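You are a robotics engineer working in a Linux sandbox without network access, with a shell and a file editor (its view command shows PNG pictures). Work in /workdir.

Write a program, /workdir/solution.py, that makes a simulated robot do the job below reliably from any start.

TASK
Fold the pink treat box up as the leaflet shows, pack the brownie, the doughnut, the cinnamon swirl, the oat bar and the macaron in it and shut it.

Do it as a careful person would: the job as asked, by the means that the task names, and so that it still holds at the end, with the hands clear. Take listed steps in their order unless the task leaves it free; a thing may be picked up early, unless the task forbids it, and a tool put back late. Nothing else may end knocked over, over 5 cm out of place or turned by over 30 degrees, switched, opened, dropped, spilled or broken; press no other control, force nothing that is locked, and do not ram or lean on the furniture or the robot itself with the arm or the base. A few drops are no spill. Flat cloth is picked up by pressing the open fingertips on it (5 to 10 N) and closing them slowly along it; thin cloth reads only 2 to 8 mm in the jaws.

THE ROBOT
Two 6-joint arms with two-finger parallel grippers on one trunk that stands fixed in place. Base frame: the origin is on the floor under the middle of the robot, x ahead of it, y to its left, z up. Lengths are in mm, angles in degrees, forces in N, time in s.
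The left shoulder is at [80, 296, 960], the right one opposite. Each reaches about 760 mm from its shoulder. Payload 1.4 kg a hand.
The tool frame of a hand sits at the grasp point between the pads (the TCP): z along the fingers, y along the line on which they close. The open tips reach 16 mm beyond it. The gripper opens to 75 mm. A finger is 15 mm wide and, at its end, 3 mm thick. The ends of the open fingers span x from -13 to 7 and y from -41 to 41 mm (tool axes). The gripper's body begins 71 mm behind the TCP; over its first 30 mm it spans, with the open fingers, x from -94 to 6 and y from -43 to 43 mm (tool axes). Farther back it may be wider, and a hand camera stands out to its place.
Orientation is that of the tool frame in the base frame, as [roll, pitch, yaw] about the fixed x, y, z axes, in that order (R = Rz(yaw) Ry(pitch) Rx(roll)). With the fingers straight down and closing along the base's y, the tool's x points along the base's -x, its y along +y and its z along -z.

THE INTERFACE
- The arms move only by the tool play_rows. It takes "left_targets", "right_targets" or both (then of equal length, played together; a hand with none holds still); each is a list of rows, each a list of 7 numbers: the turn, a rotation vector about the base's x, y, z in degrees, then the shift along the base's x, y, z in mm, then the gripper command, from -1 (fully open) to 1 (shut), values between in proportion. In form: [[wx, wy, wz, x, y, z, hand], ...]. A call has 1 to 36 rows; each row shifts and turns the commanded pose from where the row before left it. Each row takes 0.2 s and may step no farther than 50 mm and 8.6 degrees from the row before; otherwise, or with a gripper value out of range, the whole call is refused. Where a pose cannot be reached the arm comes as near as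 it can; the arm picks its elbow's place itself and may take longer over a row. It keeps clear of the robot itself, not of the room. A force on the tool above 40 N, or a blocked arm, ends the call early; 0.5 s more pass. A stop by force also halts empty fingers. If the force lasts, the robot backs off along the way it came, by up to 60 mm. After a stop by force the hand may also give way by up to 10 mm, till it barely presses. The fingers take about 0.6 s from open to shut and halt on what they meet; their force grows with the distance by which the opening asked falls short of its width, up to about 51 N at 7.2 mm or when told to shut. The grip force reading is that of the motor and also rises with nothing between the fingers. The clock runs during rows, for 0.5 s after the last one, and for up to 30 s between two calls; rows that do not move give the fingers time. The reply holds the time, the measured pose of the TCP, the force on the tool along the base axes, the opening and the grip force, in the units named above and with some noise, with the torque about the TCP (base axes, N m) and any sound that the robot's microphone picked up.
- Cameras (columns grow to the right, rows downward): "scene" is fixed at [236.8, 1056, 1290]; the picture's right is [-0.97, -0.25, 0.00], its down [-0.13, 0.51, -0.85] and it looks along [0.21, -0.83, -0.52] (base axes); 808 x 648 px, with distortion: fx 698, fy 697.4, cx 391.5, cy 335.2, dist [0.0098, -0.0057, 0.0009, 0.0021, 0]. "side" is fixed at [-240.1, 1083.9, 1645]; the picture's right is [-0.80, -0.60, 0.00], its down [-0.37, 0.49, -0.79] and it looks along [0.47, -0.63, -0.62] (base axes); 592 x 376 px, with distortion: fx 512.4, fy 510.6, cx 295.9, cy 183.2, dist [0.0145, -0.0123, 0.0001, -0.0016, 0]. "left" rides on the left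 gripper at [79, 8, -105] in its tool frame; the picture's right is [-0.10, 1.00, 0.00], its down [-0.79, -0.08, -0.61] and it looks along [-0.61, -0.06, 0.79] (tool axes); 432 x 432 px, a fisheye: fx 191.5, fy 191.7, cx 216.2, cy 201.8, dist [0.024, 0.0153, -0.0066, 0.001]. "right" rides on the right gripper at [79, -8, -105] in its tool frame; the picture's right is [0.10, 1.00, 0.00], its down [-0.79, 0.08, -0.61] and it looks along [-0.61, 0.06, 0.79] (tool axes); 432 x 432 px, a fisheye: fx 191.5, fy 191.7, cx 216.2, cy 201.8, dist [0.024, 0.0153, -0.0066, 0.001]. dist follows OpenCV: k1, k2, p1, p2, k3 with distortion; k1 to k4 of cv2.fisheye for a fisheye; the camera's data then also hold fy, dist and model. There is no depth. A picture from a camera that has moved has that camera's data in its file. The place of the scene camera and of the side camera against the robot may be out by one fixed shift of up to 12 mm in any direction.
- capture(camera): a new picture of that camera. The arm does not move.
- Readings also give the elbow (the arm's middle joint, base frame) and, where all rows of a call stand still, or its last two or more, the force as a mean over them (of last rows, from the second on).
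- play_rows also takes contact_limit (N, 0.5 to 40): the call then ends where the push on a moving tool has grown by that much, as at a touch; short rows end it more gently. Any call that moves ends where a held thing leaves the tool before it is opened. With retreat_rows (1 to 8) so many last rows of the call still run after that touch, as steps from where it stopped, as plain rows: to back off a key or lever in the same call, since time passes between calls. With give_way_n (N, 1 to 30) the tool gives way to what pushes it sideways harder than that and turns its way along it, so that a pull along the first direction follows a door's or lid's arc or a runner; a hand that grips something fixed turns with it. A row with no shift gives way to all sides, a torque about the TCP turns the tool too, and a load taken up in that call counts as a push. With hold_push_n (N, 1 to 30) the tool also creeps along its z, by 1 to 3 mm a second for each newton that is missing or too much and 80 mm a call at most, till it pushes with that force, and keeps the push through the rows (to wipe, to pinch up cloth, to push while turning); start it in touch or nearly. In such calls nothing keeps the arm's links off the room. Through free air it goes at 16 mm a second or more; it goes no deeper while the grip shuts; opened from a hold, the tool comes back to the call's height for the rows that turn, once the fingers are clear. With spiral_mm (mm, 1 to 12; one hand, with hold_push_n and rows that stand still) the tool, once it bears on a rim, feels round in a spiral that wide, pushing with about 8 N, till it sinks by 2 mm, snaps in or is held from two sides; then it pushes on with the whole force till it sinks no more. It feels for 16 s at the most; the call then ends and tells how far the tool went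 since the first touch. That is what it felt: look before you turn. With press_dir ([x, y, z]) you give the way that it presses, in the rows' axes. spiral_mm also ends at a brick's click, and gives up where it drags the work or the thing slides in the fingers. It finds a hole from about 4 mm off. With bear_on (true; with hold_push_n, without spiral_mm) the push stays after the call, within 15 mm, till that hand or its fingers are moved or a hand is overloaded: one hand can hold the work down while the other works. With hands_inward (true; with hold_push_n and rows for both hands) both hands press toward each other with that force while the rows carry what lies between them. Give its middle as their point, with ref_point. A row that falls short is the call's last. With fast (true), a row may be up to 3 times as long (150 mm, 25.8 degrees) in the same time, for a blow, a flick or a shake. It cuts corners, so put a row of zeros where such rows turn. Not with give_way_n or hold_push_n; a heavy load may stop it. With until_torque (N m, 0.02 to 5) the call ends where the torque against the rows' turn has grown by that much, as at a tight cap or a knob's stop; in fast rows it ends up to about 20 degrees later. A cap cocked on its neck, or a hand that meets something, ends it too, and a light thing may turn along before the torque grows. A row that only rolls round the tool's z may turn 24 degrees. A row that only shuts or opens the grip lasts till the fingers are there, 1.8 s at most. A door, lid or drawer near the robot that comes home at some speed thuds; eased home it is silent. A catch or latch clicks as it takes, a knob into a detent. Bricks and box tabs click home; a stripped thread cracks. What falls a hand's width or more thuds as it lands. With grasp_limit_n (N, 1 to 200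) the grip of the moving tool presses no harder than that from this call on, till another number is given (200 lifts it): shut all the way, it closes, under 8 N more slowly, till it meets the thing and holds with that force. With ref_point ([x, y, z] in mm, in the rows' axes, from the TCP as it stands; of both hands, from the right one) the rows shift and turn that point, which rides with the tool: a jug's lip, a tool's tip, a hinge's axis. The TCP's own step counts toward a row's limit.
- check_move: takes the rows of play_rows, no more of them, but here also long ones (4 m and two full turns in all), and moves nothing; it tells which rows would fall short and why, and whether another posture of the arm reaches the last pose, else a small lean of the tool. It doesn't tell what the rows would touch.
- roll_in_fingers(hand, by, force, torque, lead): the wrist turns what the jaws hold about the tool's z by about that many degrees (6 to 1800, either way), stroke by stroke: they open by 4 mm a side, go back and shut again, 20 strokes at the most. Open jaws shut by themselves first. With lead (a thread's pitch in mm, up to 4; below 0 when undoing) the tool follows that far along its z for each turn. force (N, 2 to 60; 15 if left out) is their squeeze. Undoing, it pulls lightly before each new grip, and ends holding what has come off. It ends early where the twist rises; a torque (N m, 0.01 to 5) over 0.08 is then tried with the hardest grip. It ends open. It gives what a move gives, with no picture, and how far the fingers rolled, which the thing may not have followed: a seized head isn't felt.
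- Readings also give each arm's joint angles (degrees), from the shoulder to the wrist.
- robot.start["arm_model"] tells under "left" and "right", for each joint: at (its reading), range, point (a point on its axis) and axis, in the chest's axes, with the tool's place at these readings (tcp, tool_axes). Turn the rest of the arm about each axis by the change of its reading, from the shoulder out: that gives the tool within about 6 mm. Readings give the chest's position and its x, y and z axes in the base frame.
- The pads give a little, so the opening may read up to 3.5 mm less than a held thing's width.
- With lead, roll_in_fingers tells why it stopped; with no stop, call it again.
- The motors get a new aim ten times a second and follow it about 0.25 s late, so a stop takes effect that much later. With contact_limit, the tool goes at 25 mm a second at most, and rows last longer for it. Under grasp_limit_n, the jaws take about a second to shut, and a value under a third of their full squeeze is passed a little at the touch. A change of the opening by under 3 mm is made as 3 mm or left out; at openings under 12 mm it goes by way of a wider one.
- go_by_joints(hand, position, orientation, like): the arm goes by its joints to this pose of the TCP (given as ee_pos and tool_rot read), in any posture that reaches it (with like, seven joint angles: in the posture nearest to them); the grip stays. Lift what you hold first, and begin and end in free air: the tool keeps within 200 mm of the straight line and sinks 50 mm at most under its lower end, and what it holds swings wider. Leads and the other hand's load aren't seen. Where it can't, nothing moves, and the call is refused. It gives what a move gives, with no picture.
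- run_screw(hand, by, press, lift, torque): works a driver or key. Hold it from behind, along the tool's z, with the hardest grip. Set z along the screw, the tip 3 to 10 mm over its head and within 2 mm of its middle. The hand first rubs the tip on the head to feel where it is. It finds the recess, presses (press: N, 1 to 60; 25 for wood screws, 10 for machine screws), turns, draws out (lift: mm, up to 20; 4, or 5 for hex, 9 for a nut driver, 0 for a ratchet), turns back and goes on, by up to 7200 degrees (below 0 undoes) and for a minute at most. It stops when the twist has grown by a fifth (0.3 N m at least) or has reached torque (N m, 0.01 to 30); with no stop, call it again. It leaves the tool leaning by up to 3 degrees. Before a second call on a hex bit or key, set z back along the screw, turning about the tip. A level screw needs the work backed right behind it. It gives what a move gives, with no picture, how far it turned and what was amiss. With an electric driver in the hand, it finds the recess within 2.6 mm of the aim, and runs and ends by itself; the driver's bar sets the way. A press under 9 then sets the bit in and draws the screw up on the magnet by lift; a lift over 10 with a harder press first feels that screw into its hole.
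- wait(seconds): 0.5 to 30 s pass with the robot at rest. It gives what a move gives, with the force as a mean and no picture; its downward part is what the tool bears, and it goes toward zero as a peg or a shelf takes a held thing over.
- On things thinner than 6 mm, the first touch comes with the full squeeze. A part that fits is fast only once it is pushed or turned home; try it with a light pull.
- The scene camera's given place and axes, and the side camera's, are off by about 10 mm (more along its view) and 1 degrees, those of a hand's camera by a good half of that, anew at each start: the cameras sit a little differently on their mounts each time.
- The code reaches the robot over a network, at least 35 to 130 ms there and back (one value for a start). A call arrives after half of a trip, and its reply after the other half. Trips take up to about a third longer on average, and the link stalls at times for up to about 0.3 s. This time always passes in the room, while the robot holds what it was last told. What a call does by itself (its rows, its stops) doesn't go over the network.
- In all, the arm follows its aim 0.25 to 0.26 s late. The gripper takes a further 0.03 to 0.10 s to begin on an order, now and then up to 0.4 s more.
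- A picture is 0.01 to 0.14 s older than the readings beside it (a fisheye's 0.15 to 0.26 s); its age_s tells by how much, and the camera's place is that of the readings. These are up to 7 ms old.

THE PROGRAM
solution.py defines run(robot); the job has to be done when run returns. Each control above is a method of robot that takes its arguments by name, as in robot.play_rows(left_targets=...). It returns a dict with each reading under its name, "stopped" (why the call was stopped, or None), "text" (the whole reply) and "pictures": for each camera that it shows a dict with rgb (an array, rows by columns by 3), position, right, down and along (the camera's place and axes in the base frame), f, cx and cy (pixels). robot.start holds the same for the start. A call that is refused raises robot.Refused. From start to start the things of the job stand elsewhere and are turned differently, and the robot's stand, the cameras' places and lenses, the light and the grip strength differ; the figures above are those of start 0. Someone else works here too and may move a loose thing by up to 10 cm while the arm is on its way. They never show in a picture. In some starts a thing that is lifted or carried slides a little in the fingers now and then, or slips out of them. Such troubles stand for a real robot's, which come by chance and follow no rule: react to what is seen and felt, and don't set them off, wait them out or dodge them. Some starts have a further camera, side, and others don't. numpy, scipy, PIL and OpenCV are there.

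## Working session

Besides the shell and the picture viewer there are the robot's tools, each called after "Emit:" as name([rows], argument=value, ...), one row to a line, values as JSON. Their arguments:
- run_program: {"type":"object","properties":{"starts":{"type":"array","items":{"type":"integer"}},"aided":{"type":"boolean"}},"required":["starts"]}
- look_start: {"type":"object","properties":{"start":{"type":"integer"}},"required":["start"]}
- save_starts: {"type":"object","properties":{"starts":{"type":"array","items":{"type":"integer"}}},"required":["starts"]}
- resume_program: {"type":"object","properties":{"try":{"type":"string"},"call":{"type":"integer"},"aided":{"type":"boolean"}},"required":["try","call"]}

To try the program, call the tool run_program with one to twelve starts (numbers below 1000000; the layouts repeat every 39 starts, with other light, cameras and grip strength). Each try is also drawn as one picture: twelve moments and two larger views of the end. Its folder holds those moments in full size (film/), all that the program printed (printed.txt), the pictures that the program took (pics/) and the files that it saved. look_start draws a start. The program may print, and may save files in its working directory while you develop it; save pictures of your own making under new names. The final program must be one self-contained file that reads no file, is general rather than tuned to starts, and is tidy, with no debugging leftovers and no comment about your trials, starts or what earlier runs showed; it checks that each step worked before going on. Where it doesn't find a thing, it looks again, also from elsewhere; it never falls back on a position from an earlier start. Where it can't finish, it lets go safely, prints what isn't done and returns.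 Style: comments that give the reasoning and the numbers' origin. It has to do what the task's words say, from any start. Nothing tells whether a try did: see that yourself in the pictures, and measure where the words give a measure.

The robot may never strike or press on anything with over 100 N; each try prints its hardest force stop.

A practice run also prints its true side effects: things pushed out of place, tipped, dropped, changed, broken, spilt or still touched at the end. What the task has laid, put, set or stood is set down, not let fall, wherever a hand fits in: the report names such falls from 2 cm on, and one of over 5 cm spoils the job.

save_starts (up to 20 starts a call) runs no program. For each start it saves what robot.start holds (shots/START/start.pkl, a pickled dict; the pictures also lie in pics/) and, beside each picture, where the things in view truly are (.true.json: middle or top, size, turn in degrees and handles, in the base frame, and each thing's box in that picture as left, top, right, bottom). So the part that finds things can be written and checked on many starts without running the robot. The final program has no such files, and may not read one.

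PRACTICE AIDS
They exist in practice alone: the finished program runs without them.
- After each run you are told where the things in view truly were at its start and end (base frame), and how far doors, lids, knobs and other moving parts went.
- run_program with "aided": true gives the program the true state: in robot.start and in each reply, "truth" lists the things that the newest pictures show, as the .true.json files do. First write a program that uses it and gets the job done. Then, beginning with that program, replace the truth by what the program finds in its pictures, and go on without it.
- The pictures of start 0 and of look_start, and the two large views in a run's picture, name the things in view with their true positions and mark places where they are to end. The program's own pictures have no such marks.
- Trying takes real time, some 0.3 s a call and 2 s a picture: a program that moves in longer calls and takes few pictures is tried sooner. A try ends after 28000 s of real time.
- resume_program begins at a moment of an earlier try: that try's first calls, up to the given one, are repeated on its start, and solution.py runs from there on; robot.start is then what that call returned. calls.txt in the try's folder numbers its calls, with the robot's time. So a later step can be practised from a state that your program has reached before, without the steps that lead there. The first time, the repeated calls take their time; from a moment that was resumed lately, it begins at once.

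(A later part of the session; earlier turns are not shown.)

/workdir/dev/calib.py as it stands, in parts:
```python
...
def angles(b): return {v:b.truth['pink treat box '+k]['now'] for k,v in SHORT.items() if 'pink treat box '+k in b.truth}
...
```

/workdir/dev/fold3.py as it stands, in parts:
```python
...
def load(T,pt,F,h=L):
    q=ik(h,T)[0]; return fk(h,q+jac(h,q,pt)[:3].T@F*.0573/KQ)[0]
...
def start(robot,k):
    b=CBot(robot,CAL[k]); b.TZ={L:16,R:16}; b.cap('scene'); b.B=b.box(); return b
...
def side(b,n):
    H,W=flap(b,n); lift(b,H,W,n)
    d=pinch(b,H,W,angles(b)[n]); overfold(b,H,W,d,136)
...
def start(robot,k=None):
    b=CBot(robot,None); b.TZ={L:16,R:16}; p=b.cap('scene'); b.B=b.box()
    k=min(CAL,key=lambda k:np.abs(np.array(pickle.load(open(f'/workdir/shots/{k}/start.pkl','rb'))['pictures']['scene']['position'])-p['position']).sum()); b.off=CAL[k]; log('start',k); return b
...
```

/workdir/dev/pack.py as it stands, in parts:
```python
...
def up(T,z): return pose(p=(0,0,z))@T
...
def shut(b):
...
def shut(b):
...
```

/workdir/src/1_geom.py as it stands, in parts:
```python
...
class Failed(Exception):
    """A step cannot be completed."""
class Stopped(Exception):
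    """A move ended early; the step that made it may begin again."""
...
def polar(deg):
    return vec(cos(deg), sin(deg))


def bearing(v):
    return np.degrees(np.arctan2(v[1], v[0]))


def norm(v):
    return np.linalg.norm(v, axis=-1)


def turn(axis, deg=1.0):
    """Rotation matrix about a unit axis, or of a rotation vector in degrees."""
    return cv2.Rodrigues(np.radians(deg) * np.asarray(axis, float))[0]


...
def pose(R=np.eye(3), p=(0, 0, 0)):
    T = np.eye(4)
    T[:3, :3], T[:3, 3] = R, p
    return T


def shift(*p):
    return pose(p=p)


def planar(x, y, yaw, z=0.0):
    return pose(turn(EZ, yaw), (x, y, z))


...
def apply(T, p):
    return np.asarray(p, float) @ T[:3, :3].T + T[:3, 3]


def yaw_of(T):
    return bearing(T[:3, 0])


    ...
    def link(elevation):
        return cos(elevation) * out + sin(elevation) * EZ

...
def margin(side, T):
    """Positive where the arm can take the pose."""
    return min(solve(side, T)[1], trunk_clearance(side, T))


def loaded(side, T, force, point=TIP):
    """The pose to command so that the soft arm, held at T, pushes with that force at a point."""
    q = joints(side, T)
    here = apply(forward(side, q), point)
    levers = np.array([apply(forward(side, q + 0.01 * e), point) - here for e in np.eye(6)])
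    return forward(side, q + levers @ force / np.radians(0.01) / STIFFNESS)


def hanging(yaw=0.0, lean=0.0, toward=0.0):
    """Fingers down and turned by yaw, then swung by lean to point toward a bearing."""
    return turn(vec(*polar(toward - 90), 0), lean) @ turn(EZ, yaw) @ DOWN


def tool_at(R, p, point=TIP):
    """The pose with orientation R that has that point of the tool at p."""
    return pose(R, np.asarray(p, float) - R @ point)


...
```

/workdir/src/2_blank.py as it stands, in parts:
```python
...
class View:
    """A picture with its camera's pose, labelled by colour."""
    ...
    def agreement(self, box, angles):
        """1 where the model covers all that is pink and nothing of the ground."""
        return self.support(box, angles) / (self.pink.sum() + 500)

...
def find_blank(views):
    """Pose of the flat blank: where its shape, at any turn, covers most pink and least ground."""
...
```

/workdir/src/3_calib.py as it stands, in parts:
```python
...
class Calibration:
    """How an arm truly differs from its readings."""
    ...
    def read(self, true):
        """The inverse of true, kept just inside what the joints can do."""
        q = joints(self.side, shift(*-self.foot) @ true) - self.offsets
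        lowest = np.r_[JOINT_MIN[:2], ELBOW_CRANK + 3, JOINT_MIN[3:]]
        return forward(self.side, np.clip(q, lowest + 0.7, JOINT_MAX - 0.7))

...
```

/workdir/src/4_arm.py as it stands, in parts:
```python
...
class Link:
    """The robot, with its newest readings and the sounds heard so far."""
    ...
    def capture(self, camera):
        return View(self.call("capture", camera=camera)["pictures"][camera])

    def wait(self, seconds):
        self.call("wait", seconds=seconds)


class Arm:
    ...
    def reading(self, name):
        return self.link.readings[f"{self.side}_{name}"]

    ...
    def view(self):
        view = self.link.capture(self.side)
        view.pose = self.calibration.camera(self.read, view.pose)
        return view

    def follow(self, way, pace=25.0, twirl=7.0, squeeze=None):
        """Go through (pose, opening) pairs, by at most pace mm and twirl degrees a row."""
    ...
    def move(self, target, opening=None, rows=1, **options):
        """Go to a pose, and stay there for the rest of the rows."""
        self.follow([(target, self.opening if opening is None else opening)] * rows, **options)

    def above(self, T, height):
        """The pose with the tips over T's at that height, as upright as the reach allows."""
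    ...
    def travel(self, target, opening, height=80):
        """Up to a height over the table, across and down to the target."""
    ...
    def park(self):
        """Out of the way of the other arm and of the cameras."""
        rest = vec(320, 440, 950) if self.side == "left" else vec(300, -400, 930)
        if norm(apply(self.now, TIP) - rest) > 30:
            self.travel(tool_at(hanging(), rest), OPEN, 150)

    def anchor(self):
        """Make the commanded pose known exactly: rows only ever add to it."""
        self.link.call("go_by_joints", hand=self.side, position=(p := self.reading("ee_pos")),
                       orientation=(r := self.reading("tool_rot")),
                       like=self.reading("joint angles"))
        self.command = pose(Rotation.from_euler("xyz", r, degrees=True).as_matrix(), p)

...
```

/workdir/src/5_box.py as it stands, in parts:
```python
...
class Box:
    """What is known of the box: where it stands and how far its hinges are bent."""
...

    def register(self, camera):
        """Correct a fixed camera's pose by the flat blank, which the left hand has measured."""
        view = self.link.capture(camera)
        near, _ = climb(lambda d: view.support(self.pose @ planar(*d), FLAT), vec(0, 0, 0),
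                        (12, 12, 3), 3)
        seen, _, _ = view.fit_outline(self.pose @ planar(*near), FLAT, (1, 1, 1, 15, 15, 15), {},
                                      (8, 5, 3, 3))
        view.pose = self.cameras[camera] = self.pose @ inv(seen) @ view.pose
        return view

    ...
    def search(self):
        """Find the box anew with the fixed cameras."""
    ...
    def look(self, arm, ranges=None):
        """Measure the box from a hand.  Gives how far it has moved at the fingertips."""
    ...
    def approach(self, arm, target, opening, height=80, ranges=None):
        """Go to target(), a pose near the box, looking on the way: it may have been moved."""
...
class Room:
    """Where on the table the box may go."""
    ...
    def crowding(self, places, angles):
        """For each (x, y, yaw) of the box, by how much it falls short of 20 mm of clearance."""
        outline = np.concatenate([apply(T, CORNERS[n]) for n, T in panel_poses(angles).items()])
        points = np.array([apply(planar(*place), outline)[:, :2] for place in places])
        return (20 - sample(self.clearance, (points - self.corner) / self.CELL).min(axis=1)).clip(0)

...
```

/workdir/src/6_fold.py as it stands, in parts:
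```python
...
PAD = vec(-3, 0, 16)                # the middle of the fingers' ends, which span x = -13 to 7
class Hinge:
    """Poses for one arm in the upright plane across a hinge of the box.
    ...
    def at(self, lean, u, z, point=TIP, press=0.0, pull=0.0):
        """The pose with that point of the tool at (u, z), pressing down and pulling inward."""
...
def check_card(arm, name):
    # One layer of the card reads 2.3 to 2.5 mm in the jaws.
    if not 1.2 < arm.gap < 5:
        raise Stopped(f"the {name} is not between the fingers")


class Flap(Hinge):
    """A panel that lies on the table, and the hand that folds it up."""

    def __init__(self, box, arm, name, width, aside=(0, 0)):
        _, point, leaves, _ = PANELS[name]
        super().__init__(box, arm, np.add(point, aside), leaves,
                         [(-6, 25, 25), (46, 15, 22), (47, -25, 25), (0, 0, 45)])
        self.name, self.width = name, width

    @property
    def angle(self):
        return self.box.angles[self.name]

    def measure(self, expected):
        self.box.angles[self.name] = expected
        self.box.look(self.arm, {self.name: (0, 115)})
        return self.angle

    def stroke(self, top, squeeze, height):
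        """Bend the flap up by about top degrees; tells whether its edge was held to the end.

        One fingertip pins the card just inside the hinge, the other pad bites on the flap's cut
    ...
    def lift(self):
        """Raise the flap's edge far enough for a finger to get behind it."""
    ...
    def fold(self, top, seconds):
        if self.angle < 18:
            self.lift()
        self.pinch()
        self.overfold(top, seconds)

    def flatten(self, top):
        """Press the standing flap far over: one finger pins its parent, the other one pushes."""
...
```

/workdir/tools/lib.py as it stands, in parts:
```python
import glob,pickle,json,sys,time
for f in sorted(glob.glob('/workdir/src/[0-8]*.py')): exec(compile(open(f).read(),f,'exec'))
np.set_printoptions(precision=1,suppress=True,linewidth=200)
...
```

```bash
cd /workdir; cat > src/7_walls.py <<'EOF'

# ---------------------------------------------------------------- the front and back walls

CANTS = (0, 5, 10, 15, 20, 25, 30, 35)
FRONT_RANGES = {"front wall": (0, 92), "inner wall": (0, 100)}


def pin_base(box, arm):
    """Hold the box down in the middle of its base, with the hand leaning toward the lid."""
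    def spot(z):
        return box.pose @ tool_at(hanging(0, 25, -90), (5, 15, z))

    box.approach(arm, lambda: spot(60), 0, 115, FRONT_RANGES)
    arm.follow([(spot(8), 0)] + [(loaded(arm.side, spot(CARD - 0.2 * press), -press * EZ), 0)
                                 for press in np.linspace(0, 18, 5)], pace=12)


def on_inner_wall(front, inner, r=38):
    """(u, z) of a point r along the inner wall, from the two walls' angles to the table."""
    return 60 * polar(front) + r * polar(inner) + (0, CARD / 2)


def raise_front_wall(box, arm):
    """Reach under the inner wall's raised edge and swing the front wall up."""
    hinge = Hinge(box, arm, (-10, -79), -90, [(-15, 122, 7), (-35, -20, 90)], CANTS)
    tip = hinge.inner(0) - 3 * EX
    low = 6 + 10 * sin(hinge.cant)
    hinge.approach(-15, 122, 45, tip, 0)
    arm.follow([(hinge.at(*spot, tip), 0) for spot in
                ((-15, 121, low), (-30, 101, low), (-35, 92, 22), (-35, 68, 32))], pace=10)
    arc = [r * polar(a) for a, r in ((35, 74), (45, 74), (55, 75), (65, 82), (75, 88), (85, 91),
                                     (95, 91), (105, 88), (112, 85))]
    arm.follow([(hinge.at(-35, *p, tip), 0) for p in arc])
    arm.link.wait(3)
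    back = [on_inner_wall(*angles) for angles in ((80, 128), (65, 104), (50, 80), (35, 50))]
    arm.follow([(hinge.at(-35, *p, tip), 0) for p in back + [(95, 75)]], pace=15)
    box.angles.update({"front wall": 48, "wall top": 6, "inner wall": 27})
    box.look(arm, FRONT_RANGES)


def roll_inner_wall(box, arm):
    """Push the inner wall up, over the ears and down, and pinch it against the front wall.

    Gives the hinge, at which the hand then holds the double wall."""
    hinge = Hinge(box, arm, (-55, -79), -90, [(-35, 70, 80), (0, 0, 60), (0, 0, 17)], CANTS[3:])
    front = box.angles["front wall"]
    inner = front + box.angles["wall top"] + box.angles["inner wall"]

    def pushing(lean, spot, inner, gap, force):
        """The inner fingertip at a spot, pushing square on the inner wall."""
        return hinge.at(lean, *spot, hinge.inner(gap), -force * cos(inner), force * sin(inner)), gap

    hinge.approach(-35, *(on_inner_wall(front, inner) + 22 * polar(inner - 90)), hinge.inner(0),
                   0, 115)
    way = [pushing(-35, on_inner_wall(front, inner), inner, 0, 0)]
    # The jaws open on the way, so that the outer finger comes down outside the front wall.
    way += [pushing(lean, on_inner_wall(f, i), i, gap, force) for lean, f, i, gap, force in (
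        (-35, 60, 95, 0, 1), (-35, 70, 110, 0, 1.5), (-30, 80, 130, 0, 2), (-20, 87, 150, 20, 2),
        (-10, 88, 172, 60, 4), (0, 88, 190, 70, 6)) if i > inner + 8]
    arm.follow(way, pace=6, twirl=4)
    for _ in range(12):                             # the creases yield slowly
        u, z = hinge.where(hinge.inner(arm.gap))
        inner = 180 + bearing((-u - 2, 60 - z))
        if inner > 242:
            break
        u, z = (-2, 60) + 38 * polar(inner + 2)
        gap = min(70, 25 - u)
        force = (box.pose @ hinge.frame)[:3, :3] @ (-8 * sin(inner), 0, 20 * cos(inner))
        arm.move(loaded(arm.side, hinge.at(0, u, z, hinge.inner(gap)), force, hinge.inner(gap)),
                 gap, rows=10, pace=6, twirl=4)
    box.angles.update({"front wall": 65, "wall top": 12, "inner wall": 85})     # if let go now
    if inner < 235:
        raise Stopped("the inner wall does not go down")
    for z, gap in ((22, 28), (17, 18), (17, 8), (17, 0)):
        arm.move(hinge.at(0, min(-3, 3 - gap / 2), z), gap, rows=6, pace=6, twirl=4)
    if not 6.5 < arm.gap < 11:                      # three layers of card read 8.2 mm
        raise Stopped("the double wall is not between the fingers")
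    arm.move(hinge.at(0, -3, 19), 11.3, rows=4)
    return hinge


def press_wall_top(box, arm, x):
    """Press the rolled front wall down, so that its tabs go into the slots of the base."""
    def spot(z, aside):
        return box.pose @ tool_at(turn(EY, aside) @ hanging(-90, 18, -90), (x, -74, z), PAD)

    # At the wall's end the hand also leans away from the other one, as far as it can.
    aside = max(np.linspace(x / 5, 0, 4), key=lambda a: min(4, margin(arm.side, spot(70, a))))
    box.approach(arm, lambda: spot(78, aside), 0, 85)
    arm.follow([(loaded(arm.side, spot(z, aside), -press * EZ, PAD), 0)
                for z, press in zip(np.linspace(60, 53, 30), np.linspace(0, 28, 30))], pace=8)
    arm.link.wait(3)
    arm.move(spot(85, aside), pace=10)


def crease_back_wall(box, arm):
    """Tip the box up by its front wall: the table holds the lid, so the back wall's hinge bends."""
    top = 72

    def held(angle, height=14):
        return angle, *(154.7 * polar(angle) + (height - CARD / 2) * polar(angle + 90)
                        + (0, CARD / 2))

    hinge = Hinge(box, arm, (-55, 79), -90, [held(a) for a in np.linspace(0, top, 7)], CANTS)
    hinge.approach(*held(0, 75), TIP, 35, 85)
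    arm.follow([(hinge.at(*held(0)), gap) for gap in (35, 0, 0, 0, 0, 0)], squeeze=40)
    if not 6 < arm.gap < 12:
        raise Stopped("the front wall is not between the fingers")
    arm.follow([(hinge.at(*held(angle)), 0) for angle in np.linspace(0, top, 17)])
    arm.link.wait(4)
    arm.follow([(hinge.at(*held(angle)), 0) for angle in np.linspace(top, 0, 15)]
               + [(hinge.at(*held(0, height)), 35) for height in (14, 14, 14, 85)])
    box.angles["back wall"] = 28

EOF
cat > src/9_job.py <<'EOF'

# -------------------------------------------------------------------------------- the job

# Calibration poses: how far from the arm's foot they are centred, then for each the hand's
# (yaw, lean, toward) and the fingertips' (ahead, left, height).  They spread all joint angles.
LOOKS = {
    "left": (340, [(0, 0, 0, -20, 30, 150), (80, 0, 0, 0, -40, 110), (80, 30, 0, 60, 20, 80),
                   (0, 30, 90, 0, 100, 80), (0, 30, -90, 20, -70, 80), (-70, 20, 180, -20, 50, 90),
                   (-85, 25, 0, 90, 60, 80), (-85, 0, 0, 40, 20, 50)]),
    "right": (420, [(0, 0, 0, 0, -60, 130), (50, 0, 0, 20, -70, 110), (45, 25, -55, 60, -90, 90),
                    (0, 25, 0, 100, -40, 110), (0, 35, 0, 140, 10, 75), (-40, 30, -30, 90, -20, 75),
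                    (-50, 25, 70, 50, 10, 90), (-50, 0, 0, 20, 20, 80)])}


class Job:
    """The steps of the job.  Each one raises Stopped unless it is seen to have worked."""

    def __init__(self, robot):
        self.link = Link(robot)
        self.left, self.right = Arm(self.link, "left"), Arm(self.link, "right")
        self.box = self.room = None

    def calibrate(self, arm, box_sigma):
        centre, looks = LOOKS[arm.side]
        azimuth = bearing(self.box.pose[:3, 3] - MOUNT[arm.side])
        frame, shots = planar(*MOUNT[arm.side][:2], azimuth, TABLE) @ shift(centre, 0, 0), []
        arm.anchor()
        for yaw, lean, toward, *spot in looks:
            options = [frame @ tool_at(hanging(k * yaw, k * lean, toward), spot)
                       for k in (1, 0.85, 0.7, 0.5)]
            arm.travel(max(options, key=lambda T: min(5, margin(arm.side, T))), OPEN)
            self.link.wait(0.5)
            shots.append((self.link.capture(arm.side), arm.read))
        arm.calibration, self.box.pose = calibrate(arm.side, shots, self.box.pose,
                                                   self.box.angles, box_sigma)
        return [view for view, _ in shots]

    def survey(self):
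        cameras = list(self.link.robot.start["pictures"])
        place = find_blank([self.link.capture(camera) for camera in cameras])
        if place is None:
            raise Stopped("the blank is not in sight")
        self.box = Box(self.link, place)
        views = self.calibrate(self.left, (40, 40, 5))
        self.left.park()
        views += [self.box.register(camera) for camera in cameras if camera not in MOUNT]
        self.room = Room(views + [self.left.view(), self.right.view()], self.box.pose)

    def draw_near(self):
        """Slide the box under a fingertip until the left hand can work on its right side."""
        arm, box = self.left, self.box

        def ease(place):
            return Flap(Box(self.link, planar(*place, TABLE)), arm, "right side").ease

        for _ in range(4):
            if ease(box.place) > 1:
                return
            places = [box.place + (x, y, 0) for x in range(-180, 61, 20) for y in range(-80, 161, 20)
                      if box.place[0] + x > self.room.edge + 75]
            cost = self.room.crowding(places, box.angles) + norm(places - box.place) / 15
            goal = places[np.argmin(cost - [3 * ease(place) for place in places])]
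            upright = hanging(bearing(box.pose[:3, 3] - MOUNT["left"]))
            R = arm.above(tool_at(upright, apply(box.pose, (0, 30, 0))), 60)[:3, :3]

            def spot(place, z):
                return tool_at(R, apply(planar(*place, TABLE), (0, 30, z)))

            box.approach(arm, lambda: spot(box.place, 60), 0)
            # 10 N of pressure; the table's friction then takes about 5.5 N to overcome.
            force = vec(*5.5 * polar(bearing(goal - box.place)), -10)
            route = self.room.route(box.place, goal, box.angles)
            arm.follow([(spot(box.place, 8), 0)]
                       + [(loaded("left", spot(box.place, 1), force * EZ), 0)] * 3
                       + [(loaded("left", spot(place, 1), force), 0) for place in route], pace=10)
            arm.follow([(shift(0, 0, z) @ arm.now, 0) for z in (0, 5, 70)])
            box.pose = planar(*goal, TABLE)
            box.look(arm)
        raise Stopped("the blank does not slide")

    def bring(self, least_y, tolerance=(15, 25, 8)):
        """Move the box to its working place by its right side, unless it is there."""
        arm, box = self.left, self.box
        goal = self.room.place(box.angles, least_y)
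        for _ in range(3):
            if (np.abs(box.place - goal) < tolerance).all():
                return
            self.draw_near()
            hinge = Hinge(box, arm, (96.5, 0), 0, [(0, 0, 30), (0, 0, 70)])
            hinge.way_round = max((1, -1), key=lambda way: min(
                margin("left", planar(*place, TABLE) @ tool_at(hanging(90 * way), (96.5, 0, 30)))
                for place in (box.place, goal)))
            u = 40 * cos(box.angles["right side"])
            hinge.approach(0, u, 70, TIP, 40, 115)
            arm.follow([(hinge.at(0, u, 32), 40)] + [(hinge.at(0, 0, 32), 0)] * 5, squeeze=25)
            check_card(arm, "right side")
            grip = inv(box.pose) @ hinge.at(0, 0, 32)
            arm.follow([(planar(*place, TABLE) @ grip, 0)
                        for place in self.room.route(box.place, goal, box.angles)])
            box.pose = planar(*goal, TABLE)
            arm.follow([(hinge.at(0, u, z), 40) for z in (32, 32, 32, 75)], squeeze=200)
            box.look(arm)
        raise Stopped("the box does not come to its working place")

    def fold_side(self, name):
        if name == "right side":
            self.draw_near()
        else:
            self.bring(190)
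        Flap(self.box, self.left, name).fold(136, 6)
        self.expect(name, 65)

    def expect(self, name, least):
        if self.box.angles[name] < least:
            raise Stopped(f"the {name} stands at only {self.box.angles[name]:.0f} degrees")

    def calibrate_right(self):
        self.bring(190)
        self.left.park()
        self.calibrate(self.right, (0.5, 0.5, 0.1))
        self.right.park()

    def lift_inner_wall(self):
        self.bring(190)
        Flap(self.box, self.left, "inner wall").lift()

    def fold_ear(self, name):
        self.bring(190, (20, 30, 10))
        fold_ear(self.box, self.left, name)
        self.expect(name, 60)

    def raise_front(self):
        if self.box.angles["inner wall"] < 12:
            self.lift_inner_wall()
        self.bring(190, (25, 30, 12))
        pin_base(self.box, self.left)
        raise_front_wall(self.box, self.right)
        self.right.park()
        self.left.move(shift(0, 15, 90) @ self.left.now)
        self.expect("front wall", 25)

    def lock_front(self):
        box, left, right = self.box, self.left, self.right
        self.bring(140)
        pin_base(box, left)
        self.link.sounds = ""
        hinge = roll_inner_wall(box, right)
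        left.follow([(shift(*box.pose[:3, :3] @ away) @ left.now, 0)
                     for away in ((0, 0, 8), (0, 25, 80), (65, 25, 80))])
        loose, box.angles = box.angles, {**box.angles, **{
            name: 90 for name in PANELS if name.endswith(("side", "ear"))
            or name in ("front wall", "wall top", "inner wall")}}
        try:
            press_wall_top(box, left, 70)
        finally:
            if "click" not in self.link.sounds:
                box.angles = loose
        left.park()
        right.follow([(hinge.at(0, -3, z), gap) for z, gap in ((19, 16), (19, 25), (19, 40), (90, 40))])
        right.park()
        if "click" not in self.link.sounds:
            raise Stopped("the tabs have not clicked")

    def fold_lid_part(self, name):
        self.bring(140, (20, 40, 10))
        flap = Flap(self.box, self.left, name)
        if name == "flap":
            # Left at about 55 degrees, it keeps clear of the wings, and is tucked in later.
            flap.fold(108, 0)
            self.expect(name, 35)
        else:
            flap.fold(125, 2)
            flap.flatten(160 if name == "right wing" else 150)
            self.expect(name, 72)

    def raise_back(self):
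        self.bring(140, (20, 40, 10))
        crease_back_wall(self.box, self.left)
        press_wall_top(self.box, self.left, 0)      # each grip on it eases the tabs out a little

    def steps(self):
        """(what is done, method, arguments), in order."""
        return [("find the blank", self.survey),
                ("fold the right side", self.fold_side, "right side"),
                ("calibrate the right arm", self.calibrate_right),
                ("fold the left side", self.fold_side, "left side"),
                ("lift the inner wall's edge", self.lift_inner_wall),
                *((f"fold the {where} ear", self.fold_ear, f"{where} ear")
                  for where in ("right front", "left front", "left back", "right back")),
                ("raise the front wall", self.raise_front),
                ("lock the front wall", self.lock_front),
                *((f"fold the lid's {name}", self.fold_lid_part, name)
                  for name in ("flap", "right wing", "left wing")),
                ("raise the back wall", self.raise_back)]

    def clear_hands(self):
        for action in (Arm.withdraw, Arm.park):
            for arm in sorted((self.left, self.right), key=lambda a: -a.now[2, 3]):
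                try:
                    action(arm)
                except Stopped as why:
                    print(why)

    def attempt(self, what, method, *arguments):
        for _ in range(4):
            try:
                return method(*arguments)
            except Stopped as why:
                print(f"{what}: {why}")
                self.clear_hands()
                if self.room:
                    self.box.search()
        raise Failed(what)


def run(robot):
    job = Job(robot)
    steps = job.steps()
    for i, step in enumerate(steps):
        try:
            job.attempt(*step)
        except Failed:
            print("Not done:", ", ".join(what for what, *_ in steps[i:]))
            return
    print("The box is folded, packed and shut.")
EOF
python3 - <<'EOF'
p='/workdir/src/6_fold.py'; s=open(p).read()
s=s.replace('''    def __init__(self, box, arm, name, width, aside=(0, 0)):
        _, point, leaves, _ = PANELS[name]
        super().__init__(box, arm, np.add(point, aside), leaves,
                         [(-6, 25, 25), (46, 15, 22), (47, -25, 25), (0, 0, 45)])
        self.name, self.width = name, width
''','''    # Where on its hinge each flap is worked, and how wide it is there.
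    SPOTS = {"right side": (96.5, 0, 53.5), "left side": (-96.5, 0, 53.5),
             "inner wall": (-20, -139, 51.5), "flap": (0, 280, 44),
             "right wing": (92, 215, 45), "left wing": (-92, 215, 45)}

    def __init__(self, box, arm, name):
        self.name, (*point, self.width) = name, self.SPOTS[name]
        super().__init__(box, arm, point, PANELS[name][2],
                         [(-6, 25, 25), (46, 15, 22), (47, -25, 25), (0, 0, 45)])
''')
open(p,'w').write(s)
p='/workdir/src/5_box.py'; s=open(p).read()
s=s.replace('''    def register(self''','''    @property
    def place(self):
        return vec(*self.pose[:2, 3], yaw_of(self.pose))

    def register(self''',1)
open(p,'w').write(s)
EOF
cat > dev/hook.py <<'EOF'


# ======================================================================= DEV ONLY (logging)
import sys, pickle, glob, os, traceback, time
np.set_printoptions(precision=0, suppress=True, linewidth=250)
SH = {n: ''.join(w[0] for w in n.split()).upper() for n in PANELS}; SH.update({'lid': 'LID', 'flap': 'FL'})
TN = {n: 'pink treat box ' + {'flap': 'lid flap', 'left wing': 'left lid wing', 'right wing': 'right lid wing'}.get(n, n) for n in PANELS}
class D: truth = {}; calls = 0; job = None; last = {}; views = []; t = 0
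_print = print
def log(*a):
    with open('log.txt', 'a') as f: _print(f'{D.t:.0f}', *a, file=f)
def print(*a): log('PRINT', *a); _print(*a)
def f0(v, n=0): return ','.join(f'{x:.{n}f}' for x in v)
def tplace():
    b = D.truth.get('pink treat box'); return vec(*b['centre'][:2], b['yaw']) if b else None
def tstate():
    if not D.truth: return ''
    b = D.truth['pink treat box']; s = f"| {f0(tplace())}" + (f" z{b['centre'][2]:.0f}" if b['centre'][2] > 742.5 else '')
    for n in PANELS:
        a = D.truth.get(TN[n], {}).get('now')
        if a is not None and abs(a - D.last.get(n, 0)) >= 2: s += f' {SH[n]}={a:.0f}'; D.last[n] = a
    return s
def caller():
    f = sys._getframe(2)
    while f.f_code.co_name in ('move', 'travel', 'approach', 'measure', '_follow', '_look', '<lambda>'): f = f.f_back
    return f'{f.f_code.co_name}+{f.f_lineno - f.f_code.co_firstlineno}'
_call = Link.call
def call(self, control, **kw):
    D.calls += 1; r = _call(self, control, **kw); D.t = r.get('time', D.t)
    D.truth.update({t['name']: t for t in r.get('truth') or []})
    for k, v in r.items():
        if not (k.startswith(('left_', 'right_', 'chest', 'stop')) or 'joints allow' in k or k in ('text', 'time', 'truth', 'pictures', 'arm_model', 'taken')): log('  !', k, ':', str(v)[:200])
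    return r
Link.call = call
_fol = Arm.follow
def _follow(self, way, *a, **kw):
    try: _fol(self, way, *a, **kw)
    finally:
        B = D.job.box.pose if D.job.box else np.eye(4); tr = sys._getframe(1).f_code.co_name == 'travel'
        m = min(margin(self.side, T) for T, _ in way)
        log(('  t ' if tr else '  m ') + self.side[0], caller(), f'p{f0(apply(inv(B) @ self.now, TIP))} e{f0(B[:3, :3].T @ apply(self.now - way[-1][0], TIP))} F{f0(B[:3, :3].T @ self.reading("ft_force"))} g{self.gap:.1f}/{self.reading("gripper_force"):.0f}' + (f' m{m:.0f}' if m < 1 else ''), tstate())
Arm.follow = _follow
_tr = View.track
def track(self, box, angles, ranges, *a):
    r = _tr(self, box, angles, ranges, *a); D.fit = (r[2], self.agreement(r[0], r[1]), r[0][2, 3] - TABLE)
    D.views.append(dict(t=D.t, png=cv2.imencode('.png', self.data['rgb'])[1], data={k: v for k, v in self.data.items() if k != 'rgb'}, pose=self.pose, box=box, angles=dict(angles), ranges=ranges, result=r, truth=dict(D.truth)))
    return r
View.track = track
_lk = Box.look
def _look(self, arm, ranges=None):
    d = -1
    try: d = _lk(self, arm, ranges); return d
    finally:
        log('  look', arm.side[0], caller(), f'#{len(D.views) - 1} d{d:.0f} n{D.fit[0]} a{D.fit[1]:.2f} z{D.fit[2]:.1f}', 'err ' + f0(self.place - tplace(), 1) if D.truth else f0(self.place),
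            *[f"{SH[n]}={self.angles[n]:.0f}" + (f"({D.truth[TN[n]]['now']:.0f})" if TN[n] in D.truth else '') for n in ranges or {}])
Box.look = _look
def run(robot):
    job = D.job = Job(robot); first = 0; D.t = robot.start['time']
    D.truth.update({t['name']: t for t in robot.start.get('truth') or []})
    key = lambda r: np.r_[r['left_ee_pos'], r['right_ee_pos'], r['time'] / 20]
    if D.t > 1:
        S = min((pickle.load(open(f, 'rb')) for f in glob.glob(f'/workdir/runs/{RESUME}*/state*.pkl')), key=lambda S: norm(S['key'] - key(robot.start)))
        first, D.calls, D.truth = S['i'], S['calls'], {**S['truth'], **D.truth} if D.truth else {}; job.box = Box(job.link, None); job.room = Room.__new__(Room); job.room.__dict__ = S['room']; job.box.__dict__.update(S['box'])
        for a in (job.left, job.right): x, a.command, a.opening = S[a.side]; a.calibration = Calibration(a.side, x)
        job.__dict__.update(S.get('extra', {}))
    try:
        for i, step in list(enumerate(job.steps()))[first:LAST]:
            if i:
                job.link.wait(0.5)
                pickle.dump(dict(i=i, calls=D.calls, truth=D.truth, key=key(job.link.readings), room=job.room.__dict__, box={k: v for k, v in job.box.__dict__.items() if k != 'link'},
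                    extra={k: v for k, v in job.__dict__.items() if k not in ('link', 'left', 'right', 'box', 'room')},
                    **{a.side: (np.r_[a.calibration.offsets, a.calibration.foot, a.calibration.camera_error], a.command, a.opening) for a in (job.left, job.right)}), open(f'state{i}.pkl', 'wb'))
            log(f'== {i} {step[0]} (call {D.calls})'); job.attempt(*step)
            log('DONE', step[0], *[f"{SH[n]}={D.truth[TN[n]]['now']:.0f}" for n in PANELS if TN[n] in D.truth and abs(D.truth[TN[n]]['now']) > 2], f0(job.box.place))
        log('FINISHED')
    except Exception as e:
        log('FAIL', traceback.format_exc() if not isinstance(e, Failed) else e)
    pickle.dump(D.views, open('views.pkl', 'wb'))
EOF
cat > tools/build.py <<'EOF'
"""build.py [final | LAST [RESUME-prefix]]"""
import glob,sys
s=''.join(open(f).read() for f in sorted(glob.glob('/workdir/src/*.py'))); a=sys.argv[1:]
if a!=['final']: s+=open('/workdir/dev/hook.py').read()+f"LAST={a[0] if a else 99}; RESUME={(a[1] if a[1:] else '')!r}\n"
open('/workdir/solution.py','w').write(s); compile(s,'solution.py','exec'); print(s.count('\n'),'lines; longest',max(map(len,s.split('# ====')[0].split('\n'))))
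EOF
sed -i 's/src\/\[0-8\]\*.py/src\/*.py/' tools/lib.py; python3 tools/build.py 4
```

```text
1425 lines; longest 104
```

Emit:
run_program(starts=[1,3,22], aided=true)

```text
start 1: the program ran to its end; ended at 112 s after 88 calls; force stops 0; side effects: none; picture: runs/088_start1/film.png
truly, at the start (base frame, mm): pink treat box middle [395.0, 230.0, 741.0], turned -2.0 degrees; brownie middle [275.0, -77.0, 766.0], turned -86.0 degrees; pink treat box inside top [395.0, 232.0, 743.0], turned -2.0 degrees; doughnut middle [359.0, -76.0, 763.0], turned -90.0 degrees; cinnamon swirl middle [445.0, -76.0, 763.0], turned -50.0 degrees; oat bar middle [299.0, -180.0, 763.0], turned -3.0 degrees; macaron middle [419.0, -179.0, 764.0], turned -90.0 degrees; pink treat box front wall middle [391.0, 124.0, 741.0], turned to -0.0 degrees (shut 90.0, open 0.0); pink treat box wall top middle [390.0, 95.0, 741.0], turned to -0.0 degrees (shut 90.0, open 0.0); pink treat box left front ear middle [268.0, 130.0, 741.0], turned to -0.0 degrees (shut 90.0, open 0.0); pink treat box left side middle [272.0, 235.0, 741.0], turned to 0.0 degrees (shut 90.0, open 0.0); pink treat box inner wall middle [389.0, 65.0, 741.0], turned to -0.0 degrees (shut 90.0, open 0.0); pink treat box right front ear middle [514.0, 120.0, 741.0], turned to -0.0 degrees (shut 90.0, open 0.0); pink treat box right side middle [518.0, 225.0, 741.0], turned to 0.0 degrees (shut 90.0, open 0.0); pink treat box back wall middle [400.0, 336.0, 741.0], turned to -0.0 degrees (shut 90.0, open 0.0); pink treat box left back ear middle [277.0, 340.0, 741.0], turned to 0.0 degrees (shut 90.0, open 0.0)
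truly, at the end (base frame, mm): pink treat box middle [395.0, 230.0, 741.0], turned -2.0 degrees; brownie middle [275.0, -77.0, 766.0], turned -86.0 degrees; pink treat box inside top [395.0, 232.0, 743.0], turned -2.0 degrees; doughnut middle [359.0, -76.0, 763.0], turned -90.0 degrees; cinnamon swirl middle [445.0, -76.0, 763.0], turned -50.0 degrees; oat bar middle [299.0, -180.0, 763.0], turned -3.0 degrees; macaron middle [419.0, -179.0, 764.0], turned -90.0 degrees; pink treat box left lid wing middle [292.0, 444.0, 741.0], turned to 0.0 degrees (shut 90.0, open 0.0); pink treat box lid middle [404.0, 436.0, 741.0], turned to 0.0 degrees (shut 90.0, open 0.0); pink treat box left back ear middle [277.0, 340.0, 741.0], turned to 0.0 degrees (shut 90.0, open 0.0); pink treat box back wall middle [400.0, 336.0, 741.0], turned to -0.0 degrees (shut 90.0, open 0.0); pink treat box lid flap middle [408.0, 532.0, 741.0], turned to 0.0 degrees (shut 90.0, open 0.0); pink treat box right lid wing middle [516.0, 435.0, 741.0], turned to 0.0 degrees (shut 90.0, open 0.0); pink treat box left side middle [272.0, 235.0, 741.0], turned to 0.0 degrees (shut 90.0, open 0.0); pink treat box right back ear middle [523.0, 330.0, 741.0], turned to 0.0 degrees (shut 90.0, open 0.0); serving board middle [358.0, -132.0, 746.0], turned -90.0 degrees
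truly, parts that move: pink treat box front wall turns from 90 (shut) to 0 (open) degrees: -0 at the start, -0 to -0 on the way, -0 at the end; pink treat box wall top turns from 90 (shut) to 0 (open) degrees: -0 at the start, -0 to -0 on the way, -0 at the end; pink treat box left front ear turns from 90 (shut) to 0 (open) degrees: -0 at the start, -0 to -0 on the way, -0 at the end; pink treat box left side turns from 90 (shut) to 0 (open) degrees: 0 at the start, 0 to 0 on the way, 0 at the end; pink treat box inner wall turns from 90 (shut) to 0 (open) degrees: -0 at the start, -0 to -0 on the way, -0 at the end; pink treat box right front ear turns from 90 (shut) to 0 (open) degrees: -0 at the start, -0 to -0 on the way, -0 at the end; pink treat box right side turns from 90 (shut) to 0 (open) degrees: 0 at the start, 0 to 0 on the way, 0 at the end; pink treat box back wall turns from 90 (shut) to 0 (open) degrees: -0 at the start, -0 to -0 on the way, -0 at the end
fold the right side: the box does not look as it should
fold the right side: the box does not look as it should
fold the right side: the box does not look as it should
fold the right side: the box does not look as it should

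start 3: the program ran to its end; ended at 173 s after 122 calls; force stops 0; side effects: none; picture: runs/088_start3/film.png
truly, at the start (base frame, mm): pink treat box middle [379.0, 255.0, 741.0], turned 37.0 degrees; brownie middle [556.0, -131.0, 766.0], turned 115.0 degrees; pink treat box inside top [377.0, 256.0, 743.0], turned 37.0 degrees; doughnut middle [477.0, -161.0, 763.0], turned 111.0 degrees; cinnamon swirl middle [397.0, -192.0, 763.0], turned 151.0 degrees; oat bar middle [498.0, -43.0, 763.0], turned -162.0 degrees; macaron middle [386.0, -86.0, 764.0], turned 111.0 degrees; pink treat box left front ear middle [345.0, 96.0, 741.0], turned to -0.0 degrees (shut 90.0, open 0.0); pink treat box left side middle [281.0, 180.0, 741.0], turned to 0.0 degrees (shut 90.0, open 0.0); pink treat box front wall middle [443.0, 171.0, 741.0], turned to -0.0 degrees (shut 90.0, open 0.0); pink treat box wall top middle [461.0, 147.0, 741.0], turned to -0.0 degrees (shut 90.0, open 0.0); serving board middle [459.0, -109.0, 746.0], turned 111.0 degrees; pink treat box inner wall middle [479.0, 124.0, 741.0], turned to -0.0 degrees (shut 90.0, open 0.0); pink treat box left back ear middle [217.0, 263.0, 741.0], turned to 0.0 degrees (shut 90.0, open 0.0); pink treat box back wall middle [314.0, 339.0, 741.0], turned to -0.0 degrees (shut 90.0, open 0.0); pink treat box right front ear middle [540.0, 246.0, 741.0], turned to -0.0 degrees (shut 90.0, open 0.0)
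truly, at the end (base frame, mm): pink treat box middle [363.0, 240.0, 742.0], turned 37.0 degrees; brownie middle [556.0, -131.0, 766.0], turned 115.0 degrees; pink treat box inside top [362.0, 241.0, 743.0], turned 37.0 degrees; doughnut middle [477.0, -161.0, 763.0], turned 111.0 degrees; cinnamon swirl middle [397.0, -192.0, 763.0], turned 151.0 degrees; oat bar middle [498.0, -43.0, 763.0], turned -162.0 degrees; macaron middle [386.0, -86.0, 764.0], turned 111.0 degrees; pink treat box right back ear middle [382.0, 385.0, 767.0], turned to -1.3 degrees (shut 90.0, open 0.0); pink treat box right lid wing middle [327.0, 475.0, 742.0], turned to 0.0 degrees (shut 90.0, open 0.0); pink treat box lid middle [239.0, 405.0, 741.0], turned to -0.0 degrees (shut 90.0, open 0.0); pink treat box back wall middle [299.0, 324.0, 742.0], turned to 0.0 degrees (shut 90.0, open 0.0); pink treat box lid flap middle [181.0, 481.0, 742.0], turned to 0.0 degrees (shut 90.0, open 0.0); pink treat box right side middle [444.0, 301.0, 768.0], turned to 79.1 degrees (shut 90.0, open 0.0); pink treat box left lid wing middle [147.0, 340.0, 742.0], turned to 0.0 degrees (shut 90.0, open 0.0); pink treat box left back ear middle [202.0, 250.0, 742.0], turned to 0.2 degrees (shut 90.0, open 0.0); pink treat box right front ear middle [508.0, 217.0, 767.0], turned to -1.2 degrees (shut 90.0, open 0.0)
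truly, parts that move: pink treat box left front ear turns from 90 (shut) to 0 (open) degrees: -0 at the start, -0 to 0.1 on the way, 0.1 at the end; pink treat box left side turns from 90 (shut) to 0 (open) degrees: 0 at the start, 0 to 0.6 on the way, 0.5 at the end; pink treat box front wall turns from 90 (shut) to 0 (open) degrees: -0 at the start, -0 to 0.1 on the way, -0 at the end; pink treat box wall top turns from 90 (shut) to 0 (open) degrees: -0 at the start, -0 to -0 on the way, 0 at the end; pink treat box inner wall turns from 90 (shut) to 0 (open) degrees: -0 at the start, -0 to -0 on the way, 0 at the end; pink treat box left back ear turns from 90 (shut) to 0 (open) degrees: 0 at the start, 0 to 0.2 on the way, 0.2 at the end; pink treat box back wall turns from 90 (shut) to 0 (open) degrees: -0 at the start, -0 to -0 on the way, 0 at the end; pink treat box right front ear turns from 90 (shut) to 0 (open) degrees: -0 at the start, -1.3 to -0 on the way, -1.2 at the end
calibrate the right arm: the right side is not between the fingers
calibrate the right arm: the right side is not between the fingers
calibrate the right arm: the right side is not between the fingers
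calibrate the right arm: the right side is not between the fingers

start 22: the program ran to its end; ended at 365 s after 224 calls; force stops 2, the hardest at 40 N; side effects: none; picture: runs/088_start22/film.png
truly, at the start (base frame, mm): pink treat box middle [447.0, 167.0, 741.0], turned -4.0 degrees; brownie middle [363.0, -135.0, 766.0], turned -83.0 degrees; pink treat box inside top [447.0, 169.0, 743.0], turned -4.0 degrees; doughnut middle [447.0, -130.0, 763.0], turned -87.0 degrees; cinnamon swirl middle [532.0, -125.0, 763.0], turned -47.0 degrees; oat bar middle [392.0, -237.0, 763.0], turned 0.0 degrees; macaron middle [511.0, -230.0, 764.0], turned -87.0 degrees; pink treat box left front ear middle [317.0, 70.0, 741.0], turned to -0.0 degrees (shut 90.0, open 0.0); serving board middle [449.0, -185.0, 746.0], turned -87.0 degrees; pink treat box left side middle [324.0, 175.0, 741.0], turned to 0.0 degrees (shut 90.0, open 0.0); pink treat box wall top middle [438.0, 31.0, 741.0], turned to -0.0 degrees (shut 90.0, open 0.0); pink treat box front wall middle [440.0, 61.0, 741.0], turned to -0.0 degrees (shut 90.0, open 0.0); pink treat box inner wall middle [436.0, 2.0, 741.0], turned to -0.0 degrees (shut 90.0, open 0.0); pink treat box left back ear middle [331.0, 280.0, 741.0], turned to 0.0 degrees (shut 90.0, open 0.0); pink treat box back wall middle [454.0, 272.0, 741.0], turned to -0.0 degrees (shut 90.0, open 0.0); pink treat box right front ear middle [563.0, 54.0, 741.0], turned to -0.0 degrees (shut 90.0, open 0.0)
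truly, at the end (base frame, mm): pink treat box middle [433.0, 193.0, 742.0], turned -1.0 degrees; brownie middle [363.0, -135.0, 766.0], turned -83.0 degrees; pink treat box inside top [433.0, 194.0, 743.0], turned -1.0 degrees; doughnut middle [447.0, -130.0, 763.0], turned -87.0 degrees; cinnamon swirl middle [532.0, -125.0, 763.0], turned -47.0 degrees; oat bar middle [392.0, -237.0, 763.0], turned 0.0 degrees; macaron middle [511.0, -230.0, 764.0], turned -87.0 degrees; pink treat box left lid wing middle [326.0, 405.0, 742.0], turned to 0.2 degrees (shut 90.0, open 0.0); pink treat box left back ear middle [316.0, 301.0, 755.0], turned to 0.0 degrees (shut 90.0, open 0.0); pink treat box lid middle [438.0, 399.0, 741.0], turned to 0.0 degrees (shut 90.0, open 0.0); pink treat box lid flap middle [440.0, 495.0, 742.0], turned to 0.0 degrees (shut 90.0, open 0.0); pink treat box back wall middle [436.0, 299.0, 742.0], turned to -0.0 degrees (shut 90.0, open 0.0); pink treat box right lid wing middle [550.0, 400.0, 742.0], turned to 0.0 degrees (shut 90.0, open 0.0); pink treat box left side middle [314.0, 196.0, 755.0], turned to 31.1 degrees (shut 90.0, open 0.0); pink treat box right back ear middle [537.0, 295.0, 767.0], turned to -0.8 degrees (shut 90.0, open 0.0); serving board middle [449.0, -185.0, 746.0], turned -87.0 degrees
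truly, parts that move: pink treat box left front ear turns from 90 (shut) to 0 (open) degrees: -0 at the start, -0.1 to -0 on the way, 0 at the end; pink treat box left side turns from 90 (shut) to 0 (open) degrees: 0 at the start, -0.2 to 72.5 on the way, 31.1 at the end; pink treat box wall top turns from 90 (shut) to 0 (open) degrees: -0 at the start, -0 to -0 on the way, 0 at the end; pink treat box front wall turns from 90 (shut) to 0 (open) degrees: -0 at the start, -0 to 0.7 on the way, 0 at the end; pink treat box inner wall turns from 90 (shut) to 0 (open) degrees: -0 at the start, -0 to -0 on the way, -0 at the end; pink treat box left back ear turns from 90 (shut) to 0 (open) degrees: 0 at the start, 0 to 0 on the way, 0 at the end; pink treat box back wall turns from 90 (shut) to 0 (open) degrees: -0 at the start, -0.1 to 0.1 on the way, -0 at the end; pink treat box right front ear turns from 90 (shut) to 0 (open) degrees: -0 at the start, -0.8 to -0 on the way, -0.8 at the end
fold the right side: left arm: stopped in row 8 (left hand): the force on the tool passed its limit at 40 N (the readings are from after the stop); the commanded pose is now the measured one
fold the right side: left arm: stopped in row 10 (left hand): the force on the tool passed its limit at 40 N (the readings are from after the stop); the commanded pose is now the measured one
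fold the left side: the left side is not between the fingers
fold the left side: the right side is not between the fingers
fold the left side: the box does not look as it should
fold the left side: the box does not look as it should
```

```bash
cd /workdir; cat runs/088_start3/log.txt | cut -c1-150 | head -70; grep -v "^[0-9]*   " runs/088_start{1,22}/log.txt | cut -c1-200
```

```text
0 == 0 find the blank (call 0)
4   t l calibrate+8 p25,21,150 e3,1,-0 F0,-0,1 g75.1/0 | 379,255,37
8   t l calibrate+8 p-15,-41,110 e0,1,0 F1,0,-1 g75.1/0 | 379,255,37
12   t l calibrate+8 p69,-44,78 e-0,1,-2 F2,-2,0 g75.1/0 | 379,255,37
19   t l calibrate+8 p87,53,81 e0,-1,1 F-1,0,1 g75.1/0 | 379,255,37
23   t l calibrate+8 p-24,-76,81 e-0,1,1 F1,-1,1 g75.1/0 | 379,255,37
29   t l calibrate+8 p37,34,90 e0,-0,0 F-2,1,1 g75.1/0 | 379,255,37
34   t l calibrate+8 p119,-39,79 e0,1,-1 F2,-1,-0 g75.1/0 | 379,255,37
37   t l calibrate+8 p57,-29,52 e2,1,2 F-0,1,1 g75.1/0 | 379,255,37
45   t l park+4 p63,188,208 e1,-1,-2 F1,1,-1 g75.1/0 | 379,255,37
45 DONE find the blank 386,252,37
47 == 1 fold the right side (call 35)
50   t l stroke+7 p122,2,82 e-2,2,2 F-3,2,0 g63.9/0 | 379,255,37
50   look l stroke+7 #0 d0 n214 a0.84 z-0.7 err 6.7,-3.0,0.4
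52   t l stroke+7 p125,3,32 e1,3,3 F-1,2,1 g63.9/0 | 379,255,37
52   look l stroke+7 #1 d1 n199 a0.87 z-0.3 err 5.8,-2.8,0.3
54   m l stroke+8 p120,1,2 e8,1,-0 F4,-1,1 g64.3/1 | 379,255,37
56   m l stroke+13 p118,2,-2 e23,5,11 F1,1,19 g64.3/0 | 379,255,37
57   m l stroke+16 p119,0,-1 e4,7,12 F2,1,19 g59.2/15 | 380,255,38
60   m l stroke+20 p112,1,13 e28,-4,21 F1,-0,17 g46.9/0 | 377,254,37 RS=12
62   m l stroke+25 p116,0,33 e1,0,-0 F-0,1,-1 g66.6/0 | 377,253,37
64   t l stroke+7 p125,-0,31 e2,-0,1 F-2,2,0 g63.6/0 | 377,253,37
64   look l stroke+7 #2 d2 n183 a0.87 z-0.0 err 6.9,-2.9,0.2
66   t l stroke+7 p125,0,28 e1,0,-0 F-3,2,-1 g63.6/0 | 377,253,37
66   look l stroke+7 #3 d1 n183 a0.87 z0.5 err 6.3,-2.2,0.3
68   m l stroke+8 p120,-0,3 e7,-0,-0 F4,-2,2 g63.6/1 | 377,253,37
70   m l stroke+13 p117,0,-1 e22,4,11 F3,-0,18 g63.9/1 | 377,253,37
71   m l stroke+16 p118,-0,-1 e4,6,12 F5,-0,20 g57.8/16 | 378,254,37
75   m l stroke+20 p108,-1,22 e22,-5,24 F3,1,13 g42.8/14 | 375,251,37 RS=62
77   m l stroke+25 p111,-1,42 e1,-1,1 F1,-1,-2 g62.6/0 | 373,250,37 RS=28
77   look l lift+6 #4 d7 n147 a0.90 z1.0 err 6.9,-5.0,-0.2 RS=26(28)
80   t l pinch+6 p121,0,21 e0,0,1 F-2,1,1 g62.6/0 | 373,250,37
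80   look l pinch+6 #5 d1 n168 a0.87 z-0.5 err 8.0,-4.3,-0.1
81   t l pinch+6 p121,-1,20 e0,-1,1 F-1,1,1 g62.6/0 | 373,250,37
81   look l pinch+6 #6 d1 n168 a0.88 z-0.4 err 7.5,-3.4,-0.1
90   m l pinch+13 p93,1,33 e-4,1,1 F-0,-1,2 g4.1/14 | 364,247,37 RS=83
93   m l pinch+16 p89,2,34 e-4,2,1 F2,-1,0 g2.4/25 | 365,247,37 RS=88
95   m l overfold+4 p66,-0,25 e1,-0,1 F0,-1,1 g2.4/25 | 367,247,36 RS=135
105   m l overfold+8 p91,0,76 e1,0,-0 F0,1,-1 g40.1/0 | 367,245,37 RS=79
105   look l overfold+11 #7 d9 n152 a0.85 z1.1 err 5.9,-3.8,-0.2 RS=78(79)
105 DONE fold the right side RS=79 373,241,37
106 == 2 calibrate the right arm (call 65)
108   t l bring+13 p104,-3,114 e-0,-3,-1 F-1,1,-0 g40.1/0 | 367,245,37
108   look l bring+13 #8 d1 n168 a0.82 z0.6 err 6.7,-2.7,-0.2
109   t l bring+13 p103,-1,70 e-1,-1,0 F-1,0,0 g40.1/0 | 367,245,37
109   look l bring+13 #9 d2 n139 a0.85 z0.0 err 7.4,-1.4,-0.1
112   m l bring+14 p96,1,30 e-1,1,-2 F-1,1,0 g12.6/0 | 364,243,37
112 PRINT calibrate the right arm: the right side is not between the fingers
113   m r withdraw+7 p-262,-321,198 e2,-1,0 F1,0,1 g75.1/0 | 367,244,37 RS=89
115   m l withdraw+5 p97,1,32 e1,-0,-2 F1,-1,-1 g16.3/0 | 367,244,37 RS=81
116   m l withdraw+6 p96,0,90 e-0,-1,-2 F0,0,-1 g16.3/0 | 367,243,37
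117   m l withdraw+7 p96,-0,128 e-1,-1,-2 F0,1,-2 g16.3/0 | 367,243,37
120   t r park+4 p-445,-472,187 e1,-2,-3 F1,-2,0 g75.1/0 | 367,243,37
123   t l park+4 p76,188,211 e2,-2,1 F2,0,1 g74.8/0 | 367,243,37
126   t l bring+13 p101,-3,115 e-3,-3,-0 F1,-2,-0 g39.8/0 | 367,243,37
126   look l bring+13 #10 d3 n161 a0.83 z-1.1 err 7.6,-2.0,-0.2
128   t l bring+13 p103,-2,72 e-1,-2,2 F-0,0,1 g39.8/0 | 367,243,37
128   look l bring+13 #11 d1 n131 a0.85 z-0.3 err 6.7,-1.2,-0.2
130   m l bring+14 p98,-0,33 e1,-0,1 F0,0,0 g7.5/0 | 363,241,37
130 PRINT calibrate the right arm: the right side is not between the fingers
131   m r withdraw+7 p-442,-473,186 e0,-2,-1 F1,-0,1 g75.1/0 | 367,244,37 RS=90
133   m l withdraw+5 p98,0,34 e1,-1,-2 F-0,1,-0 g16.3/0 | 367,244,37 RS=81
135   m l withdraw+6 p97,-0,92 e-1,-0,-3 F0,-0,-1 g16.3/0 | 366,243,37 RS=79
136   m l withdraw+7 p98,0,128 e1,0,-2 F-0,0,-1 g16.3/0 | 366,243,37
139   t l park+4 p78,190,209 e2,-1,-1 F2,-0,1 g74.8/0 | 366,243,37
142   t l bring+13 p102,-0,115 e-1,-0,0 F-1,1,0 g39.8/0 | 366,243,37
142   look l bring+13 #12 d0 n162 a0.83 z0.4 err 7.4,-1.4,-0.2
144   t l bring+13 p104,1,71 e1,1,1 F0,-0,1 g39.8/0 | 366,243,37
144   look l bring+13 #13 d0 n110 a0.85 z-0.1 err 7.6,-1.6,0.0
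146   m l bring+14 p97,1,30 e0,1,-2 F-1,1,-1 g7.5/0 | 363,241,37
runs/088_start1/log.txt:0 == 0 find the blank (call 0)
runs/088_start1/log.txt:45 DONE find the blank 397,234,-2
runs/088_start1/log.txt:47 == 1 fold the right side (call 35)
runs/088_start1/log.txt:51 PRINT fold the right side: the box does not look as it should
runs/088_start1/log.txt:69 PRINT fold the right side: the box does not look as it should
runs/088_start1/log.txt:85 PRINT fold the right side: the box does not look as it should
runs/088_start1/log.txt:101 PRINT fold the right side: the box does not look as it should
runs/088_start1/log.txt:112 FAIL fold the right side
runs/088_start22/log.txt:0 == 0 find the blank (call 0)
runs/088_start22/log.txt:47 DONE find the blank 446,168,-3
runs/088_start22/log.txt:49 == 1 fold the right side (call 35)
runs/088_start22/log.txt:91 PRINT fold the right side: left arm: stopped in row 8 (left hand): the force on the tool passed its limit at 40 N (the readings are from after the stop); the commanded pose
runs/088_start22/log.txt:120 PRINT fold the right side: left arm: stopped in row 10 (left hand): the force on the tool passed its limit at 40 N (the readings are from after the stop); the commanded po
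runs/088_start22/log.txt:193 DONE fold the right side RS=79 387,173,-5
runs/088_start22/log.txt:195 == 2 calibrate the right arm (call 116)
runs/088_start22/log.txt:245 DONE calibrate the right arm RS=79 387,173,-5
runs/088_start22/log.txt:246 == 3 fold the left side (call 144)
runs/088_start22/log.txt:287 PRINT fold the left side: the left side is not between the fingers
runs/088_start22/log.txt:320 PRINT fold the left side: the right side is not between the fingers
runs/088_start22/log.txt:336 PRINT fold the left side: the box does not look as it should
runs/088_start22/log.txt:353 PRINT fold the left side: the box does not look as it should
runs/088_start22/log.txt:364 FAIL fold the left side
```

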